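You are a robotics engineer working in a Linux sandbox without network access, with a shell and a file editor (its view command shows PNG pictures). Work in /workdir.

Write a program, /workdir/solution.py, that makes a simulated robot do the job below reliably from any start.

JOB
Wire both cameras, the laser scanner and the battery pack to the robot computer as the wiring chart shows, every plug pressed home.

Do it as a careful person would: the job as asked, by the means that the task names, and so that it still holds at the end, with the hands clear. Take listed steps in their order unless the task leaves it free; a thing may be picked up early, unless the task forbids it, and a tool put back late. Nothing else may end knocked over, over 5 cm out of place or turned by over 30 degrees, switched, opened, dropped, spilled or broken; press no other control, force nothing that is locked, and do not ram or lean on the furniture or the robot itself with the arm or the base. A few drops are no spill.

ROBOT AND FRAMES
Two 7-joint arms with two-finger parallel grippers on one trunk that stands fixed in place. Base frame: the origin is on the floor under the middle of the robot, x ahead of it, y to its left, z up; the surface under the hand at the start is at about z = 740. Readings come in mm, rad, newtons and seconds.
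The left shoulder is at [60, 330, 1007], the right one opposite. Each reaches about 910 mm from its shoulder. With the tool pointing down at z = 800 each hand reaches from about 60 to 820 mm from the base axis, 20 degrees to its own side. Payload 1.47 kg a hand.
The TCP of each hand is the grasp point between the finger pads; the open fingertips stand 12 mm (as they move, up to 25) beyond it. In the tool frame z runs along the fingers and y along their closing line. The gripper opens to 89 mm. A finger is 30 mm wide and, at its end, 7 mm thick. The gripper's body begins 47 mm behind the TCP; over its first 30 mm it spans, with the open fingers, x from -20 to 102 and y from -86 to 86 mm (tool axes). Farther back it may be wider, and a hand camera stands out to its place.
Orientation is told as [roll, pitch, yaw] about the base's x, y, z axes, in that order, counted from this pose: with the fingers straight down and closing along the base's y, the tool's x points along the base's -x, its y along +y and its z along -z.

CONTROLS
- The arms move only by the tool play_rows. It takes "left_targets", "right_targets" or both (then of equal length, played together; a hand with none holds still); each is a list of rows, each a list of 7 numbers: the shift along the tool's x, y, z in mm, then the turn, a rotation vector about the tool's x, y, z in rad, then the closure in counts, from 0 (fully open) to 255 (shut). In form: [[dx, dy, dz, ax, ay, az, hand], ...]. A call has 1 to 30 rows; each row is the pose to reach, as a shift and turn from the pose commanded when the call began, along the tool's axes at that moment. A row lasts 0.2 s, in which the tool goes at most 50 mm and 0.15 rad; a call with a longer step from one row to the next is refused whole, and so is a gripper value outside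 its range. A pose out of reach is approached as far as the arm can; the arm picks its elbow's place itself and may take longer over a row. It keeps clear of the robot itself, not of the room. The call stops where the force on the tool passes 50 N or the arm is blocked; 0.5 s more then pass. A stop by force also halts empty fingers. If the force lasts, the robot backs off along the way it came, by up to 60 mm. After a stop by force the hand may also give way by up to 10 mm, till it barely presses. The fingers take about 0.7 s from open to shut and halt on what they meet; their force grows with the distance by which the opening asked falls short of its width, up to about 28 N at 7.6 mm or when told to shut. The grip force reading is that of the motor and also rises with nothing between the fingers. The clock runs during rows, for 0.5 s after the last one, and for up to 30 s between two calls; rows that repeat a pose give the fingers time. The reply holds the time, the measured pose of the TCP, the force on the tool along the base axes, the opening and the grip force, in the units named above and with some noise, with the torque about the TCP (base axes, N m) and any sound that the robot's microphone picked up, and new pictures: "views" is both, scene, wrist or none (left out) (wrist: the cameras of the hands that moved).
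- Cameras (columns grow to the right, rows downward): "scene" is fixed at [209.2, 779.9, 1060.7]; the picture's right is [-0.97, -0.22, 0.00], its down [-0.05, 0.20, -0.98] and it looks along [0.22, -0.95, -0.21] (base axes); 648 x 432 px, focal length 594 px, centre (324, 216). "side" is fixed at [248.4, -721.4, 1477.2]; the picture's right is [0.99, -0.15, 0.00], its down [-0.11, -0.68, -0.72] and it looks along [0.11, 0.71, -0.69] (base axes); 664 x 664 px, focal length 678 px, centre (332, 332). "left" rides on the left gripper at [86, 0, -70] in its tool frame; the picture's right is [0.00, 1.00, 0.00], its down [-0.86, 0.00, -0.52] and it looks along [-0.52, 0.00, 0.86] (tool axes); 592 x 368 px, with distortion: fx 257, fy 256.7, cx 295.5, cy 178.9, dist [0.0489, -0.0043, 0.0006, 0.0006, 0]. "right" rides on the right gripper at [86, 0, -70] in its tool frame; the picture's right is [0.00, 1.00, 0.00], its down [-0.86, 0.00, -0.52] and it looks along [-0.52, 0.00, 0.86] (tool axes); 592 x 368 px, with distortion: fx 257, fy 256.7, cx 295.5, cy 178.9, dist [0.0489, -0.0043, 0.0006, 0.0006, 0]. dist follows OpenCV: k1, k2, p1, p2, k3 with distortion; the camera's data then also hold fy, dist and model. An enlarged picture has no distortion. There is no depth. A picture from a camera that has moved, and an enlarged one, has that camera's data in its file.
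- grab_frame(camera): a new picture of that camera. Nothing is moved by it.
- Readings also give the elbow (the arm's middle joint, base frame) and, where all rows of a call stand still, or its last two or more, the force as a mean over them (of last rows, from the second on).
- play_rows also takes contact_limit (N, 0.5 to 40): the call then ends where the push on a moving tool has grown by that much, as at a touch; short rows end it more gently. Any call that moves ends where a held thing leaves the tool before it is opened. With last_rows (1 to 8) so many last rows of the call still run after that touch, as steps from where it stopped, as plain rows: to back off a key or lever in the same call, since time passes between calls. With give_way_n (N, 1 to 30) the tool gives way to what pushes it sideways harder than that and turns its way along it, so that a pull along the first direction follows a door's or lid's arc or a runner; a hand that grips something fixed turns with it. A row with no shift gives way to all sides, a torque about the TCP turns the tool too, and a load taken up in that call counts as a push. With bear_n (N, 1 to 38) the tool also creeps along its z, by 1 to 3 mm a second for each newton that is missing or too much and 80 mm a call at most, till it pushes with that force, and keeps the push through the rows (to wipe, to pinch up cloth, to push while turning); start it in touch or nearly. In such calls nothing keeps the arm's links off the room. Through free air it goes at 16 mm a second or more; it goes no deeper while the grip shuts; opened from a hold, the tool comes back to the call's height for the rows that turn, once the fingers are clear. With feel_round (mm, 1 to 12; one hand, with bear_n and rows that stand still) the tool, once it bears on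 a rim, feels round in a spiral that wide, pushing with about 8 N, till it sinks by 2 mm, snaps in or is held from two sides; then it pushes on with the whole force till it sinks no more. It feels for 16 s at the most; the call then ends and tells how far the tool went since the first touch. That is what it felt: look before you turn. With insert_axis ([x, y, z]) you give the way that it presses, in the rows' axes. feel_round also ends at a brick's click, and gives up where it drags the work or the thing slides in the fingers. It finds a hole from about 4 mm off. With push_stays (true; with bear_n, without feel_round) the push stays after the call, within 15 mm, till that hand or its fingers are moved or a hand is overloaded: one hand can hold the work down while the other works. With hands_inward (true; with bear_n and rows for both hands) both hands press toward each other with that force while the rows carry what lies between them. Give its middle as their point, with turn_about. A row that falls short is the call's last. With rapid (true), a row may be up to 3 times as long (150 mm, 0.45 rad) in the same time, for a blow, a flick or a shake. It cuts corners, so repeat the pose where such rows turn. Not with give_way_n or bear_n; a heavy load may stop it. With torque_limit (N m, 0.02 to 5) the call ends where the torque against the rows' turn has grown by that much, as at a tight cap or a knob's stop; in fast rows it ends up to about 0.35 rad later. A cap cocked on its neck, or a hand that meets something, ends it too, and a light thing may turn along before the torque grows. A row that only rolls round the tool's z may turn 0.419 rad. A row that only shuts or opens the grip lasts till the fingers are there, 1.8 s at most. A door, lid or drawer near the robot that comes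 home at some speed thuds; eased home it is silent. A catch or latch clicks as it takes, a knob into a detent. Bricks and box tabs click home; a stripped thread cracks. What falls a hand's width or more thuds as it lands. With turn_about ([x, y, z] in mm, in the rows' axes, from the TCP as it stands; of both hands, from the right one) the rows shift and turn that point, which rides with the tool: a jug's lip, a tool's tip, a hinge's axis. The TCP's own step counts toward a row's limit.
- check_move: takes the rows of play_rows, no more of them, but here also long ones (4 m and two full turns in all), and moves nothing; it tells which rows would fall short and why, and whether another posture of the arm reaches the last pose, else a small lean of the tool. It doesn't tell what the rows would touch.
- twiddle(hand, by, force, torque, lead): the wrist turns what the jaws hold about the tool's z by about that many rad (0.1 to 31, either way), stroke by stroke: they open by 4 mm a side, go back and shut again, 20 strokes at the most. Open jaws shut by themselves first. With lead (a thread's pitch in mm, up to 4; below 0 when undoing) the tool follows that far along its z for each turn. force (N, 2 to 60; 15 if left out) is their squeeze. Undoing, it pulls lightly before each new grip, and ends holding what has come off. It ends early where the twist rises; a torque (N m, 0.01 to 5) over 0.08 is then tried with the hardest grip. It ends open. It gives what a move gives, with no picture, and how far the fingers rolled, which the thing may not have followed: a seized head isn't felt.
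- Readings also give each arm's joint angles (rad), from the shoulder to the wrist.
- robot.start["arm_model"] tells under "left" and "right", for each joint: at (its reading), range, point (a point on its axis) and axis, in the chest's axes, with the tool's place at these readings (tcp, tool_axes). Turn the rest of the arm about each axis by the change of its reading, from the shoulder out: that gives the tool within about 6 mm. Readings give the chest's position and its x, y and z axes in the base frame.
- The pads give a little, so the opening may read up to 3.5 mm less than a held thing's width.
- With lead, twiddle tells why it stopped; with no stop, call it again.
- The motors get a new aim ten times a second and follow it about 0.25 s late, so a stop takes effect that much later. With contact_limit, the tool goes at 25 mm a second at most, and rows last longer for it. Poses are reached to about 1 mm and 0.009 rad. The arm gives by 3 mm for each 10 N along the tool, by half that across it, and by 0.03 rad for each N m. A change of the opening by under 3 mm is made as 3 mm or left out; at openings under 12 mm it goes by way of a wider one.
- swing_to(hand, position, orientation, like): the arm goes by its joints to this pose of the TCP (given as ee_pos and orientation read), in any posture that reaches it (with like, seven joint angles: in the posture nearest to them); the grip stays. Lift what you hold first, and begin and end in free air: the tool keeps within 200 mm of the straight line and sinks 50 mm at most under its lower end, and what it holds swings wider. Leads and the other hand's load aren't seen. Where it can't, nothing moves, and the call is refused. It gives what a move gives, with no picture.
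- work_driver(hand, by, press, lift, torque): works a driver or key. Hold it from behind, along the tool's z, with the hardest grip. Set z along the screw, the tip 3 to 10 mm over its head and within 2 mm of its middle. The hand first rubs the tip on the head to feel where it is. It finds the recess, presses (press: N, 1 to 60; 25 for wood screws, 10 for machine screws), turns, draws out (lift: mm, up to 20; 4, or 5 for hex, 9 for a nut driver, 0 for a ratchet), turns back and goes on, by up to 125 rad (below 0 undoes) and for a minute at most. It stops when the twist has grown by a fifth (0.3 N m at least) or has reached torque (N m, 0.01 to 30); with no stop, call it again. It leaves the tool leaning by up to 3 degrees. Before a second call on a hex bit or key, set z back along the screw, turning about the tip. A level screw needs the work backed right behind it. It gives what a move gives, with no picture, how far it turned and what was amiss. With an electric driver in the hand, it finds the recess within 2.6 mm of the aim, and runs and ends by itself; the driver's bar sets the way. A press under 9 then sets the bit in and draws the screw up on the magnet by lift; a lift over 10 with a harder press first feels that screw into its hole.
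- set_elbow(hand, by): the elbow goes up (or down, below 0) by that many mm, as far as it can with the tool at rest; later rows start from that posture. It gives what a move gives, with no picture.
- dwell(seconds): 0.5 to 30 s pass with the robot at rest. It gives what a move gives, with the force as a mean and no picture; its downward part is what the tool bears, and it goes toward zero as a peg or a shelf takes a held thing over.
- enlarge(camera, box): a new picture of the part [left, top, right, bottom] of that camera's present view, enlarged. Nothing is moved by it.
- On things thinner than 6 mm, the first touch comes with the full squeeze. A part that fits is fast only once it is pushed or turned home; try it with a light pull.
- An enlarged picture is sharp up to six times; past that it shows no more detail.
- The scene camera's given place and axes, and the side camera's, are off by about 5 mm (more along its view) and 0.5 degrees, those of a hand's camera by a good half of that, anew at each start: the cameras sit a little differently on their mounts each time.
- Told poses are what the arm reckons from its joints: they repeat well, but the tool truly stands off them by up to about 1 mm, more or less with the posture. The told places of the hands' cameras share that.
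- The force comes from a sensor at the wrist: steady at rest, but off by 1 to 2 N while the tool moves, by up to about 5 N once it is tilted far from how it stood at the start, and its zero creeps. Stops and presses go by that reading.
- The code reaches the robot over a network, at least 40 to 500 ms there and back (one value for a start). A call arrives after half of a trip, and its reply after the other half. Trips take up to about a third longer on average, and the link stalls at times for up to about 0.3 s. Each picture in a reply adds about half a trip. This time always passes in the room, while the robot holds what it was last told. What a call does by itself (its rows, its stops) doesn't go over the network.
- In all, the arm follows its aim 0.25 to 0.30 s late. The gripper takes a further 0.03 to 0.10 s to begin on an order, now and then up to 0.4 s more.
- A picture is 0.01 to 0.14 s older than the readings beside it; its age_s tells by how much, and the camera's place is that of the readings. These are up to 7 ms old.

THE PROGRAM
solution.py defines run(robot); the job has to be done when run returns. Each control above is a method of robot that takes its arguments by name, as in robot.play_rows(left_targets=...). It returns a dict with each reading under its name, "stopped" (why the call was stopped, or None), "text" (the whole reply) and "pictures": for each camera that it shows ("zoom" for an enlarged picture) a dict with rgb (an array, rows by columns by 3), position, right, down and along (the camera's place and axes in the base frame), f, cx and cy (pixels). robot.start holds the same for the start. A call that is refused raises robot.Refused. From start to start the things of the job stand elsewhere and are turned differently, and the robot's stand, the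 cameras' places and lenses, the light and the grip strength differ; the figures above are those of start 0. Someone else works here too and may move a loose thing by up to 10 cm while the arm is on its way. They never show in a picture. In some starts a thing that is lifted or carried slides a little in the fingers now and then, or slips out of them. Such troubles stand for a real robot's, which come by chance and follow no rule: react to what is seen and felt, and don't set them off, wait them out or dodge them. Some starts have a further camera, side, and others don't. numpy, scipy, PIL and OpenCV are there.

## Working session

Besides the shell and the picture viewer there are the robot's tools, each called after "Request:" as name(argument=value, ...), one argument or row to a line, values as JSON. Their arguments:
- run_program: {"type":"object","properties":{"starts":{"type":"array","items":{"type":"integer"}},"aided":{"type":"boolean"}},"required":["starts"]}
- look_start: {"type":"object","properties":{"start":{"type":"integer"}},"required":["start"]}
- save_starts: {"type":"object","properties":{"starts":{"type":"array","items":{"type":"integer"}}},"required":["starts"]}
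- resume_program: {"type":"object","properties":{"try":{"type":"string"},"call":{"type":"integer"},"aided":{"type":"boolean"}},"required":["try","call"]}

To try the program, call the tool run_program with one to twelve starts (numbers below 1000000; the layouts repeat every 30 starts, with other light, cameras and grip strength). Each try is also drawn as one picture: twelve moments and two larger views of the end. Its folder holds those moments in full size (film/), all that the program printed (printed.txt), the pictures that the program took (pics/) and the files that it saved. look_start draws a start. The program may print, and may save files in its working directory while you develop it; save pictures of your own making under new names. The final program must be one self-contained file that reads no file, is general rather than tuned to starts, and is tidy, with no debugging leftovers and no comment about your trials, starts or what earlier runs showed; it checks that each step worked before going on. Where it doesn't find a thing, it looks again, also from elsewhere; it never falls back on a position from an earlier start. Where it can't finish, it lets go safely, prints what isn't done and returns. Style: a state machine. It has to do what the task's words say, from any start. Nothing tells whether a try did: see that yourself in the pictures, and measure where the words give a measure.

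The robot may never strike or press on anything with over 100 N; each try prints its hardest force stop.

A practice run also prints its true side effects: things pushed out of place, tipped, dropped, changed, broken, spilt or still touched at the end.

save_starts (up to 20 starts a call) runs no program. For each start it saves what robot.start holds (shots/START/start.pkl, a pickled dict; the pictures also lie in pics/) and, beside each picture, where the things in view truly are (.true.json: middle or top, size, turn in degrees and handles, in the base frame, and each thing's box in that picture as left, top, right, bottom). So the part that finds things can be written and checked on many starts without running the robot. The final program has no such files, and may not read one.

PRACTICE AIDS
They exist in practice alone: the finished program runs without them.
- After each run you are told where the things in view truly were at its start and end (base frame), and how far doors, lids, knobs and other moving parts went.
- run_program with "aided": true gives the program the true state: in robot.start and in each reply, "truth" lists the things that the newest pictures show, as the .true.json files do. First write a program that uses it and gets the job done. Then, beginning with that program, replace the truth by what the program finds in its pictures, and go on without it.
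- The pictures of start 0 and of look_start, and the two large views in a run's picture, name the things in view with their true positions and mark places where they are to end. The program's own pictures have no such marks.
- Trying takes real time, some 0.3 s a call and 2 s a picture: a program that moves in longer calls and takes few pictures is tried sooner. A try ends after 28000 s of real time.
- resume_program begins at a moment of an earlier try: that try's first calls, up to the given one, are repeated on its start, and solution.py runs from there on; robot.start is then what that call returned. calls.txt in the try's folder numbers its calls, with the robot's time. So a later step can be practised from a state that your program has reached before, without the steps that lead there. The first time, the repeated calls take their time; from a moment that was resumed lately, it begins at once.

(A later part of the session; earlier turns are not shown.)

Request:
run_program(
  starts=[80,81,82,83,84,85,86,87,88,89],
  aided=false,
)

```text
start 80: the program ran to its end; ended at 452 s after 403 calls; force stops 0; side effects: none; picture: runs/024_start80/film.png
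truly, at the start (base frame, mm): green lead middle [417.0, 32.0, 743.0]; green plug middle [391.0, 197.0, 746.0], turned 9.0 degrees; green plug middle [443.0, -134.0, 746.0], turned 9.0 degrees; red lead middle [498.0, -10.0, 743.0]; red plug middle [502.0, 135.0, 746.0], turned -2.0 degrees; red plug middle [494.0, -156.0, 746.0], turned -2.0 degrees; orange lead middle [401.0, -85.0, 743.0]; orange plug middle [353.0, 94.0, 745.0], turned 19.0 degrees; orange plug middle [427.0, -268.0, 745.0], turned 4.0 degrees; purple lead middle [324.0, -82.0, 743.0]; purple plug middle [315.0, 124.0, 745.0], turned 3.0 degrees; purple plug middle [333.0, -287.0, 745.0], turned 3.0 degrees; drive unit middle [387.0, -382.0, 771.0], turned -90.0 degrees; battery middle [495.0, -380.0, 751.0], turned -86.0 degrees; drive unit middle [387.0, -468.0, 771.0], turned -90.0 degrees
truly, at the end (base frame, mm): green lead middle [589.0, 21.0, 875.0]; green plug middle [561.0, 100.0, 791.0], turned 90.0 degrees; green plug middle [575.0, -46.0, 801.0], turned -91.0 degrees; red lead middle [579.0, -132.0, 874.0]; red plug middle [565.0, -156.0, 796.0], turned 97.0 degrees; red plug middle [575.0, -82.0, 802.0], turned -121.0 degrees; orange lead middle [590.0, 96.0, 889.0]; orange plug middle [589.0, 177.0, 803.0], turned 90.0 degrees; orange plug middle [575.0, -10.0, 803.0], turned -90.0 degrees; purple lead middle [603.0, -98.0, 881.0]; purple plug middle [574.0, 26.0, 803.0], turned 90.0 degrees; purple plug middle [589.0, -233.0, 803.0], turned -90.0 degrees; drive unit middle [387.0, -382.0, 771.0], turned -90.0 degrees; battery middle [495.0, -380.0, 751.0], turned -86.0 degrees; drive unit middle [387.0, -468.0, 771.0], turned -90.0 degrees; motor board middle [495.0, -460.0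, 751.0], turned -93.0 degrees
All eight plugs are home.

start 81: the program ran to its end; ended at 691 s after 560 calls; force stops 0; side effects: none; picture: runs/024_start81/film.png
truly, at the start (base frame, mm): green lead middle [328.0, 110.0, 743.0]; green plug middle [322.0, 277.0, 746.0], turned 0.0 degrees; green plug middle [338.0, -57.0, 746.0], turned 5.0 degrees; red lead middle [399.0, 67.0, 743.0]; red plug middle [389.0, 212.0, 746.0], turned 3.0 degrees; red plug middle [407.0, -79.0, 746.0], turned 3.0 degrees; orange lead middle [316.0, 1.0, 743.0]; orange plug middle [290.0, 184.0, 745.0], turned 8.0 degrees; orange plug middle [342.0, -183.0, 745.0], turned 8.0 degrees; purple lead middle [261.0, -12.0, 743.0]; purple plug middle [228.0, 191.0, 745.0], turned 9.0 degrees; purple plug middle [294.0, -215.0, 745.0], turned 9.0 degrees; drive unit middle [287.0, -282.0, 771.0], turned -90.0 degrees; battery middle [395.0, -280.0, 751.0], turned -86.0 degrees; drive unit middle [287.0, -368.0, 771.0], turned -90.0 degrees; motor board middle [395.0, -360.0, 751.0], turned -93.0 degrees
truly, at the end (base frame, mm): green lead middle [479.0, 119.0, 879.0]; green plug middle [461.0, 200.0, 791.0], turned 91.0 degrees; green plug middle [475.0, 54.0, 801.0], turned -89.0 degrees; red lead middle [489.0, -25.0, 875.0]; red plug middle [475.0, 18.0, 802.0], turned 90.0 degrees; red plug middle [464.0, -56.0, 797.0], turned -116.0 degrees; orange lead middle [487.0, 193.0, 891.0]; orange plug middle [489.0, 277.0, 803.0], turned 89.0 degrees; orange plug middle [475.0, 90.0, 803.0], turned -90.0 degrees; purple lead middle [491.0, 0.0, 889.0]; purple plug middle [475.0, 126.0, 802.0], turned 90.0 degrees; purple plug middle [489.0, -133.0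, 803.0], turned -91.0 degrees; drive unit middle [287.0, -282.0, 771.0], turned -90.0 degrees; battery middle [395.0, -280.0, 751.0], turned -86.0 degrees; drive unit middle [287.0, -368.0, 771.0], turned -90.0 degrees; motor board middle [395.0, -360.0, 751.0], turned -93.0 degrees
probe: the green plug does not go into NET
All eight plugs are home.

start 82: the program ran to its end; ended at 498 s after 385 calls; force stops 0; side effects: none; picture: runs/024_start82/film.png
truly, at the start (base frame, mm): green lead middle [487.0, 56.0, 743.0]; green plug middle [469.0, 223.0, 746.0], turned 6.0 degrees; green plug middle [504.0, -111.0, 746.0], turned 6.0 degrees; red lead middle [553.0, -86.0, 743.0]; red plug middle [546.0, 59.0, 746.0], turned 3.0 degrees; red plug middle [559.0, -232.0, 746.0], turned 3.0 degrees; orange lead middle [420.0, -63.0, 743.0]; orange plug middle [432.0, 122.0, 745.0], turned -4.0 degrees; orange plug middle [408.0, -248.0, 745.0], turned -4.0 degrees; purple lead middle [373.0, 47.0, 743.0]; purple plug middle [375.0, 253.0, 745.0], turned 0.0 degrees; purple plug middle [371.0, -158.0, 745.0], turned 0.0 degrees; drive unit middle [438.0, -332.0, 771.0], turned -90.0 degrees; battery middle [545.0, -330.0, 751.0], turned -86.0 degrees; drive unit middle [438.0, -418.0, 771.0], turned -90.0 degrees; motor board middle [545.0, -410.0, 751.0], turned -93.0 degrees
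truly, at the end (base frame, mm): green lead middle [634.0, 82.0, 879.0]; green plug middle [611.0, 150.0, 791.0], turned 92.0 degrees; green plug middle [625.0, 4.0, 801.0], turned -90.0 degrees; red lead middle [635.0, -61.0, 875.0]; red plug middle [625.0, -32.0, 802.0], turned 132.0 degrees; red plug middle [615.0, -106.0, 796.0], turned -124.0 degrees; orange lead middle [637.0, 146.0, 889.0]; orange plug middle [639.0, 227.0, 803.0], turned 90.0 degrees; orange plug middle [625.0, 40.0, 803.0], turned -91.0 degrees; purple lead middle [640.0, -63.0, 886.0]; purple plug middle [625.0, 76.0, 803.0], turned 90.0 degrees; purple plug middle [639.0, -183.0, 802.0], turned -90.0 degrees; drive unit middle [438.0, -332.0, 771.0], turned -90.0 degrees; battery middle [545.0, -330.0, 751.0], turned -86.0 degrees; drive unit middle [438.0, -418.0, 771.0], turned -90.0 degrees; motor board middle [545.0, -410.0, 751.0], turned -93.0 degrees
All eight plugs are home.

start 83: the program ran to its end; ended at 552 s after 415 calls; force stops 0; side effects: none; picture: runs/024_start83/film.png
truly, at the start (base frame, mm): green lead middle [461.0, -69.0, 743.0]; green plug middle [456.0, 98.0, 746.0], turned 2.0 degrees; green plug middle [467.0, -237.0, 746.0], turned 2.0 degrees; red lead middle [544.0, 92.0, 743.0]; red plug middle [533.0, 237.0, 746.0], turned 4.0 degrees; red plug middle [553.0, -54.0, 746.0], turned 4.0 degrees; orange lead middle [428.0, 28.0, 743.0]; orange plug middle [433.0, 213.0, 745.0], turned -2.0 degrees; orange plug middle [422.0, -158.0, 745.0], turned -2.0 degrees; purple lead middle [370.0, 48.0, 743.0]; purple plug middle [367.0, 254.0, 745.0], turned 1.0 degrees; purple plug middle [372.0, -157.0, 745.0], turned 1.0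 degrees; drive unit middle [437.0, -332.0, 771.0], turned -90.0 degrees; battery middle [545.0, -330.0, 751.0], turned -86.0 degrees; drive unit middle [437.0, -418.0, 771.0], turned -90.0 degrees; motor board middle [545.0, -410.0, 751.0], turned -93.0 degrees
truly, at the end (base frame, mm): green lead middle [629.0, 68.0, 879.0]; green plug middle [611.0, 150.0, 791.0], turned 90.0 degrees; green plug middle [625.0, 4.0, 801.0], turned -90.0 degrees; red lead middle [611.0, -69.0, 878.0]; red plug middle [615.0, -106.0, 796.0], turned 149.0 degrees; red plug middle [625.0, -32.0, 802.0], turned -90.0 degrees; orange lead middle [638.0, 129.0, 892.0]; orange plug middle [639.0, 227.0, 803.0], turned 90.0 degrees; orange plug middle [625.0, 40.0, 803.0], turned -90.0 degrees; purple lead middle [637.0, -63.0, 886.0]; purple plug middle [625.0, 76.0, 803.0], turned 90.0 degrees; purple plug middle [639.0, -183.0, 802.0], turned -90.0 degrees; drive unit middle [437.0, -332.0, 771.0], turned -90.0 degrees; battery middle [545.0, -330.0, 751.0], turned -86.0 degrees; drive unit middle [437.0, -418.0, 771.0], turned -90.0 degrees; motor board middle [545.0, -410.0, 751.0], turned -93.0 degrees
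All eight plugs are home.

start 84: the program ran to its end; ended at 659 s after 417 calls; force stops 0; side effects: none; picture: runs/024_start84/film.png
truly, at the start (base frame, mm): green lead middle [331.0, -64.0, 743.0]; green plug middle [324.0, 100.0, 746.0], turned -7.0 degrees; green plug middle [342.0, -229.0, 746.0], turned -4.0 degrees; red lead middle [375.0, -136.0, 744.0]; red plug middle [329.0, 1.0, 746.0], turned 25.0 degrees; red plug middle [399.0, -279.0, 746.0], turned 8.0 degrees; orange lead middle [335.0, -86.0, 744.0]; orange plug middle [381.0, 93.0, 745.0], turned -8.0 degrees; orange plug middle [289.0, -265.0, 745.0], turned -9.0 degrees; purple lead middle [249.0, -125.0, 743.0]; purple plug middle [233.0, 80.0, 745.0], turned 5.0 degrees; purple plug middle [266.0, -330.0, 745.0], turned 5.0 degrees; battery middle [395.0, -430.0, 751.0], turned -86.0 degrees; drive unit middle [288.0, -432.0, 771.0], turned -90.0 degrees; top deck middle [505.0, -470.0, 748.0], turned -88.0 degrees; motor board middle [395.0, -510.0, 751.0], turned -93.0 degrees
truly, at the end (base frame, mm): green lead middle [478.0, -20.0, 881.0]; green plug middle [461.0, 50.0, 791.0], turned 90.0 degrees; green plug middle [475.0, -96.0, 801.0], turned -90.0 degrees; red lead middle [482.0, -175.0, 878.0]; red plug middle [475.0, -132.0, 802.0], turned 61.0 degrees; red plug middle [465.0, -206.0, 796.0], turned -30.0 degrees; orange lead middle [505.0, 25.0, 884.0]; orange plug middle [489.0, 127.0, 803.0], turned 90.0 degrees; orange plug middle [475.0, -60.0, 803.0], turned -90.0 degrees; purple lead middle [490.0, -163.0, 887.0]; purple plug middle [475.0, -24.0, 803.0], turned 90.0 degrees; purple plug middle [489.0, -283.0, 802.0], turned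 -90.0 degrees; drive unit middle [288.0, -432.0, 771.0], turned -90.0 degrees; battery middle [395.0, -430.0, 751.0], turned -86.0 degrees; drive unit middle [288.0, -518.0, 771.0], turned -90.0 degrees; motor board middle [395.0, -510.0, 751.0], turned -93.0 degrees
All eight plugs are home.

start 85: the program ran to its end; ended at 818 s after 515 calls; force stops 0; side effects: none; picture: runs/024_start85/film.png
truly, at the start (base frame, mm): green lead middle [332.0, 100.0, 743.0]; green plug middle [330.0, 267.0, 746.0], turned 1.0 degrees; green plug middle [335.0, -68.0, 746.0], turned 1.0 degrees; red lead middle [384.0, 54.0, 743.0]; red plug middle [394.0, 200.0, 746.0], turned -5.0 degrees; red plug middle [371.0, -91.0, 746.0], turned -4.0 degrees; orange lead middle [284.0, 60.0, 743.0]; orange plug middle [273.0, 245.0, 745.0], turned 3.0 degrees; orange plug middle [293.0, -125.0, 745.0], turned 3.0 degrees; purple lead middle [213.0, -22.0, 743.0]; purple plug middle [214.0, 184.0, 745.0], turned 0.0 degrees; purple plug middle [213.0, -227.0, 745.0], turned 0.0 degrees; wiring chart middle [683.0, 4.0, 873.0], turned -87.0 degrees; drive unit middle [288.0, -282.0, 771.0], turned -90.0 degrees; battery middle [395.0, -280.0, 751.0], turned -86.0 degrees; top deck middle [505.0, -320.0, 748.0], turned -88.0 degrees
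truly, at the end (base frame, mm): green lead middle [485.0, 119.0, 876.0]; green plug middle [461.0, 200.0, 791.0], turned 91.0 degrees; green plug middle [475.0, 54.0, 801.0], turned -90.0 degrees; red lead middle [466.0, -24.0, 878.0]; red plug middle [464.0, -56.0, 796.0], turned 120.0 degrees; red plug middle [475.0, 17.0, 803.0], turned -90.0 degrees; orange lead middle [494.0, 199.0, 886.0]; orange plug middle [489.0, 277.0, 803.0], turned 90.0 degrees; orange plug middle [475.0, 90.0, 803.0], turned -90.0 degrees; purple lead middle [492.0, 1.0, 888.0]; purple plug middle [475.0, 126.0, 803.0], turned 90.0 degrees; purple plug middle [489.0, -133.0, 803.0], turned -90.0 degrees; drive unit middle [288.0, -282.0, 771.0], turned -90.0 degrees; battery middle [395.0, -280.0, 751.0], turned -86.0 degrees; drive unit middle [288.0, -368.0, 771.0], turned -90.0 degrees; motor board middle [395.0, -360.0, 751.0], turned -93.0 degrees
carry: the left arm's swing was cut short (stopped (left hand): the he
All eight plugs are home.

start 86: the program ran to its end; ended at 543 s after 444 calls; force stops 0; side effects: none; picture: runs/024_start86/film.png
truly, at the start (base frame, mm): green lead middle [397.0, -76.0, 743.0]; green plug middle [377.0, 91.0, 746.0], turned 8.0 degrees; green plug middle [424.0, -241.0, 746.0], turned 13.0 degrees; red lead middle [427.0, 0.0, 743.0]; red plug middle [428.0, 146.0, 746.0], turned -1.0 degrees; red plug middle [427.0, -145.0, 746.0], turned 2.0 degrees; orange lead middle [336.0, -65.0, 743.0]; orange plug middle [328.0, 120.0, 745.0], turned 2.0 degrees; orange plug middle [343.0, -250.0, 745.0], turned 2.0 degrees; purple lead middle [293.0, -13.0, 743.0]; purple plug middle [297.0, 193.0, 745.0], turned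 -1.0 degrees; purple plug middle [289.0, -218.0, 745.0], turned -1.0 degrees; drive unit middle [337.0, -382.0, 771.0], turned -90.0 degrees; battery middle [445.0, -380.0, 751.0], turned -86.0 degrees
truly, at the end (base frame, mm): green lead middle [529.0, 29.0, 881.0]; green plug middle [511.0, 100.0, 791.0], turned 90.0 degrees; green plug middle [525.0, -46.0, 800.0], turned -90.0 degrees; red lead middle [507.0, -114.0, 869.0]; red plug middle [514.0, -156.0, 796.0], turned 148.0 degrees; red plug middle [525.0, -82.0, 802.0], turned -90.0 degrees; orange lead middle [524.0, 90.0, 831.0]; orange plug middle [539.0, 177.0, 802.0], turned 91.0 degrees; orange plug middle [525.0, -10.0, 803.0], turned -90.0 degrees; purple lead middle [512.0, -115.0, 868.0]; purple plug middle [525.0, 26.0, 803.0], turned 90.0 degrees; purple plug middle [539.0, -233.0, 803.0], turned -89.0 degrees; drive unit middle [337.0, -382.0, 771.0], turned -90.0 degrees; battery middle [445.0, -380.0, 751.0], turned -86.0 degrees; drive unit middle [337.0, -468.0, 771.0], turned -90.0 degrees; motor board middle [445.0, -460.0, 751.0], turned -93.0 degrees
All eight plugs are home.

start 87: the program ran to its end; ended at 625 s after 438 calls; force stops 0; side effects: none; picture: runs/024_start87/film.png
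truly, at the start (base frame, mm): green lead middle [496.0, 98.0, 743.0]; green plug middle [508.0, 265.0, 746.0], turned 1.0 degrees; green plug middle [459.0, -64.0, 746.0], turned -17.0 degrees; red lead middle [552.0, 133.0, 743.0]; red plug middle [559.0, 279.0, 746.0], turned -3.0 degrees; red plug middle [544.0, -12.0, 746.0], turned -3.0 degrees; orange lead middle [455.0, 48.0, 743.0]; orange plug middle [405.0, 227.0, 745.0], turned 16.0 degrees; orange plug middle [507.0, -130.0, 745.0], turned 17.0 degrees; purple lead middle [394.0, 141.0, 743.0]; purple plug middle [379.0, 346.0, 745.0], turned 4.0 degrees; purple plug middle [410.0, -64.0, 745.0], turned 4.0 degrees; drive unit middle [437.0, -232.0, 771.0], turned -90.0 degrees; battery middle [545.0, -230.0, 751.0], turned -86.0 degrees; drive unit middle [437.0, -318.0, 771.0], turned -90.0 degrees
truly, at the end (base frame, mm): green lead middle [633.0, 179.0, 879.0]; green plug middle [611.0, 250.0, 791.0], turned 91.0 degrees; green plug middle [625.0, 104.0, 801.0], turned -90.0 degrees; red lead middle [623.0, 19.0, 876.0]; red plug middle [615.0, -6.0, 796.0], turned 100.0 degrees; red plug middle [625.0, 68.0, 802.0], turned -89.0 degrees; orange lead middle [628.0, 241.0, 818.0]; orange plug middle [639.0, 327.0, 803.0], turned 89.0 degrees; orange plug middle [625.0, 140.0, 803.0], turned -90.0 degrees; purple lead middle [645.0, 37.0, 885.0]; purple plug middle [625.0, 176.0, 803.0], turned 90.0 degrees; purple plug middle [639.0, -83.0, 803.0], turned -90.0 degrees; drive unit middle [437.0, -232.0, 771.0], turned -90.0 degrees; battery middle [545.0, -230.0, 751.0], turned -86.0 degrees; drive unit middle [437.0, -318.0, 771.0], turned -90.0 degrees; motor board middle [545.0, -310.0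, 751.0], turned -93.0 degrees
back_out: the left hand ended 8 mm short (None)
All eight plugs are home.

start 88: the program ran to its end; ended at 546 s after 407 calls; force stops 0; side effects: none; picture: runs/024_start88/film.png
truly, at the start (base frame, mm): green lead middle [364.0, 52.0, 744.0]; green plug middle [380.0, 219.0, 746.0], turned -5.0 degrees; green plug middle [327.0, -109.0, 746.0], turned -21.0 degrees; red lead middle [442.0, 108.0, 743.0]; red plug middle [451.0, 254.0, 746.0], turned -4.0 degrees; red plug middle [431.0, -37.0, 746.0], turned -4.0 degrees; orange lead middle [344.0, -6.0, 743.0]; orange plug middle [311.0, 176.0, 745.0], turned 9.0 degrees; orange plug middle [374.0, -189.0, 745.0], turned 5.0 degrees; purple lead middle [280.0, 52.0, 743.0]; purple plug middle [267.0, 258.0, 745.0], turned 4.0 degrees; purple plug middle [293.0, -153.0, 745.0], turned 4.0 degrees; battery middle [445.0, -280.0, 751.0], turned -86.0 degrees; drive unit middle [338.0, -282.0, 771.0], turned -90.0 degrees; motor board middle [445.0, -360.0, 751.0], turned -93.0 degrees; top deck middle [555.0, -320.0, 748.0], turned -88.0 degrees
truly, at the end (base frame, mm): green lead middle [533.0, 130.0, 879.0]; green plug middle [511.0, 200.0, 791.0], turned 90.0 degrees; green plug middle [525.0, 54.0, 801.0], turned -90.0 degrees; red lead middle [515.0, -30.0, 877.0]; red plug middle [515.0, -56.0, 796.0], turned 150.0 degrees; red plug middle [525.0, 17.0, 803.0], turned -89.0 degrees; orange lead middle [537.0, 194.0, 890.0]; orange plug middle [539.0, 277.0, 803.0], turned 92.0 degrees; orange plug middle [525.0, 90.0, 803.0], turned -90.0 degrees; purple lead middle [542.0, -12.0, 886.0]; purple plug middle [525.0, 126.0, 803.0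], turned 90.0 degrees; purple plug middle [539.0, -133.0, 802.0], turned -90.0 degrees; drive unit middle [338.0, -282.0, 771.0], turned -90.0 degrees; battery middle [445.0, -280.0, 751.0], turned -86.0 degrees; drive unit middle [338.0, -368.0, 771.0], turned -90.0 degrees; motor board middle [445.0, -360.0, 751.0], turned -93.0 degrees
All eight plugs are home.

start 89: the program ran to its end; ended at 873 s after 590 calls; force stops 0; side effects: none; picture: runs/024_start89/film.png
truly, at the start (base frame, mm): green lead middle [444.0, 80.0, 743.0]; green plug middle [469.0, 246.0, 746.0], turned -9.0 degrees; green plug middle [419.0, -85.0, 746.0], turned -9.0 degrees; red lead middle [471.0, -18.0, 743.0]; red plug middle [472.0, 128.0, 746.0], turned -1.0 degrees; red plug middle [469.0, -163.0, 746.0], turned -1.0 degrees; orange lead middle [376.0, -66.0, 743.0]; orange plug middle [409.0, 116.0, 745.0], turned -9.0 degrees; orange plug middle [343.0, -248.0, 745.0], turned -9.0 degrees; purple lead middle [368.0, -50.0, 744.0]; purple plug middle [324.0, 149.0, 745.0], turned 6.0 degrees; purple plug middle [424.0, -247.0, 745.0], turned 11.0 degrees; drive unit middle [388.0, -332.0, 771.0], turned -90.0 degrees; battery middle [495.0, -330.0, 751.0], turned -86.0 degrees; drive unit middle [388.0, -418.0, 771.0], turned -90.0 degrees; motor board middle [495.0, -410.0, 751.0], turned -93.0 degrees
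truly, at the end (base frame, mm): green lead middle [588.0, 81.0, 877.0]; green plug middle [561.0, 150.0, 790.0], turned 91.0 degrees; green plug middle [575.0, 4.0, 800.0], turned -89.0 degrees; red lead middle [576.0, -77.0, 879.0]; red plug middle [575.0, -32.0, 802.0], turned 59.0 degrees; red plug middle [564.0, -106.0, 796.0], turned -89.0 degrees; orange lead middle [594.0, 129.0, 890.0]; orange plug middle [589.0, 227.0, 803.0], turned 90.0 degrees; orange plug middle [575.0, 40.0, 803.0], turned -90.0 degrees; purple lead middle [599.0, 80.0, 819.0]; purple plug middle [623.0, 109.0, 753.0], turned 70.0 degrees; purple plug middle [575.0, 76.0, 803.0], turned 91.0 degrees; drive unit middle [388.0, -332.0, 771.0], turned -90.0 degrees; battery middle [495.0, -330.0, 751.0], turned -86.0 degrees; drive unit middle [388.0, -418.0, 771.0], turned -90.0 degrees; motor board middle [495.0, -410.0, 751.0], turned -93.0 degrees
release: the purple plug did not snap home in RIGHT
search: the purple lead cannot be taken anywhere
search: the purple lead cannot be taken anywhere
search: the purple lead cannot be taken anywhere
search: the purple lead cannot be taken anywhere
search: the purple lead cannot be taken anywhere
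search: the purple lead cannot be taken anywhere
Not done: no plug is home in RIGHT
```

```bash
cd /workdir && cat dev/show.sh dev/seg.sh; dev/show.sh 024 89 | cut -c1-230 | tail -75
```

```text
#!/bin/bash
# show.sh run starts...
r=$1; shift
for s in "$@"; do echo "=== $s"; grep -v '^    #' /workdir/runs/${r}_start$s/log.txt | grep -v '^ held\|^ close\|^ sockets\|^/workdir\|^ entry' | sed 's/ cpu.*//; s/ p\[[^]]*\] lean.*//; s/  */ /g; s/\[ /[/g; s/ \]/]/g' | sed '/^ plug/s/ true-est\[[^]]*\]//; /^ standing/s/ true-est\[[^]]*\]//; s/ back_out / MISS /; s/ release SNAP/ SNAP/' | cut -c1-160; done
seg () 
{ 
    awk -v a=$2 -v b=$3 '/^    #[0-9]/{n=substr($1,2)+0} n>=a&&n<=b' runs/$1/log.txt | grep -v '# off' | sed 's/  */ /g; s/\[ /[/g; s/ \]/]/g' | cut -c1-${4:-200}
}
#205 TASK purple RIGHT right y-270 plan8.5 grasp2.3 (1, 35)
 REFUSED right [-0.84, -0.13, 1.1, 2.54, 1.08, 0.46, 1.62] [-0.57, 0.55, 1.32, 2.33, 1.52, -0.82, 1.86]
 press 1 push_home at [0. 0.2 2.6] 1.5@4 2.2@6 2.5@8 2.8@12 3.6@14 3.8@17 4.1@20 4.6@23 end [0.2 0.2] [-0.2 -0.4]
 PUSH_HOME False
 press 1 release at [0.8 1. -8.] 10.2@0 12.2@0 end [2. 1.] [0.6 0.5]
!! release: the purple plug did not snap home in RIGHT
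 plug purple p[-190.8 48.5 745.6] d[-60 80 -3] roll-0 [0.4, 0.65] d039
#252 TASK purple CAM A right y49 plan9.1 grasp6.5 (-1, 80)
 press 1 SNAP at [0. 0.2 2.9] 1.1@4 1.9@6 2.3@8 3.4@10 3.9@12 4.7@14 8.8@11 8.8@16 8.7@20 end [0.5 -0.2] [2.1 1.3]
 noplug purple [595.3 -122.9 753.] ['d044', 'd045']
#291 TASK purple NONE
#302 TASK purple NONE
#302 TASK purple None left y-79 plan18.3 grasp2.2 ()
#302 DONE search
#312 DONE fetch
 REFUSED left [-1.64, -0.55, 2.36, 2.13, 0.21, 0.1, -1.11] [-0.01, 0.29, 0.58, 2.34, -0.6, 0.08, -1.21]
#316 DONE lay_down
 standing red [-0.8 -0.3 0.2] [0.71, 0.74] d046
 standing red [-1.3 0.1 0.4] [0.94, 0.89] d048
 standing green [-0.5 -0.4 -0.2] [0.71, 0.77] d050
 standing green [-0.3 -1. -0.3] [0.9, 0.91] d052
 standing red [-0.8 -0.3 0.9] [0.7, 0.73] d054
 standing red [-1. -0.4 0.2] [0.84, 0.78] d056
 standing green [-0.5 -0.3 -0.] [0.83, 0.92] d058
 standing green [-0.4 -0.7 0.2] [0.77, 0.77] d060
INSPECT home ['12 V', 'BATT', 'LASER', 'NET']
 plug purple p[-146.3 -110.1 744.8] d[95 -32 0] roll1 [0.86, 0.82] d062
#355 TASK purple CAM A right y-110 plan9.3 grasp0.1 (-1, 72)
 press 1 SNAP at [-0.3 0.7 2.7] 0.9@3 1.6@6 2.0@8 3.6@9 4.0@12 4.6@14 8.5@11 8.6@15 8.5@19 end [0.4 0.6] [0.2 0.1]
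#396 TASK purple NONE
 noplug purple [611.4 117.1 792.9] ['d067', 'd068']
#409 TASK purple NONE
#409 TASK purple NONE
!! search: the purple lead cannot be taken anywhere
 noplug purple [603.4 125.1 788.9] ['d069', 'd070']
#414 TASK purple NONE
#425 TASK purple NONE
#425 TASK purple NONE
!! search: the purple lead cannot be taken anywhere
 noplug purple [599.4 125.1 788.9] ['d071', 'd072']
#430 TASK purple NONE
#441 TASK purple NONE
#441 TASK purple NONE
!! search: the purple lead cannot be taken anywhere
 plug orange p[-231.9 -271. 744.3] d[-16 -99 0] roll-1 [0.87, 0.91] d073
 plug orange p[-165. 93.8 745.] d[14 99 1] roll0 [0.61, 0.73] d075
#448 TASK orange LEFT right y94 plan10.3 grasp0.1 (-1, 72)
 press 1 SNAP at [0.5 -0.3 2.9] 1.2@3 1.7@4 2.5@7 3.5@8 3.9@10 4.2@12 4.7@14 8.9@11 9.0@15 9.0@16 9.0@20 end [-0.2 0.2] [1.1 0.2]
 plug orange p[-99.9 -38.5 748.1] d[-69 -68 -27] roll2 [0.95, 0.95] d080
#491 TASK orange CAM B left y-39 plan3.8 grasp1.1 (1, 63)
 press 1 SNAP at [0.3 0.4 2.1] 2.1@3 2.9@5 3.1@7 4.2@9 4.9@10 5.6@14 9.7@10 9.7@16 9.8@20 end [0.6 0.3] [1.7 -1.3]
 noplug purple [587.3 137.1 801.] ['d085', 'd086']
#530 TASK purple NONE
#541 TASK purple NONE
#541 TASK purple NONE
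!! search: the purple lead cannot be taken anywhere
#544 TASK purple NONE
#555 TASK purple NONE
#555 TASK purple NONE
!! search: the purple lead cannot be taken anywhere
 noplug purple [599.3 125.1 789.] ['d087', 'd088']
#560 TASK purple NONE
#571 TASK purple NONE
#571 TASK purple NONE
!! search: the purple lead cannot be taken anywhere
 standing red [-0.5 -0.7 0.7] [0.75, 0.75] d089
 standing red [-1.1 -0.2 1.] [0.97, 0.96] d091
 standing green [-0.1 -0.7 0.4] [0.74, 0.86] d093
 standing green [0.1 -1.3 0.3] [0.9, 0.89] d095
 standing orange [-0.1 -1.1 0.2] [0.49, 0.67] d097
 standing orange [-0.5 -0.5 0.2] [0.87, 0.94] d099
 standing purple [-0.1 -0.8 0.5] [0.76, 0.74] d101
INSPECT home ['12 V', 'BATT', 'CAM A', 'CAM B', 'LASER', 'LEFT', 'NET']
!! Not done: no plug is home in RIGHT
real 1146
```

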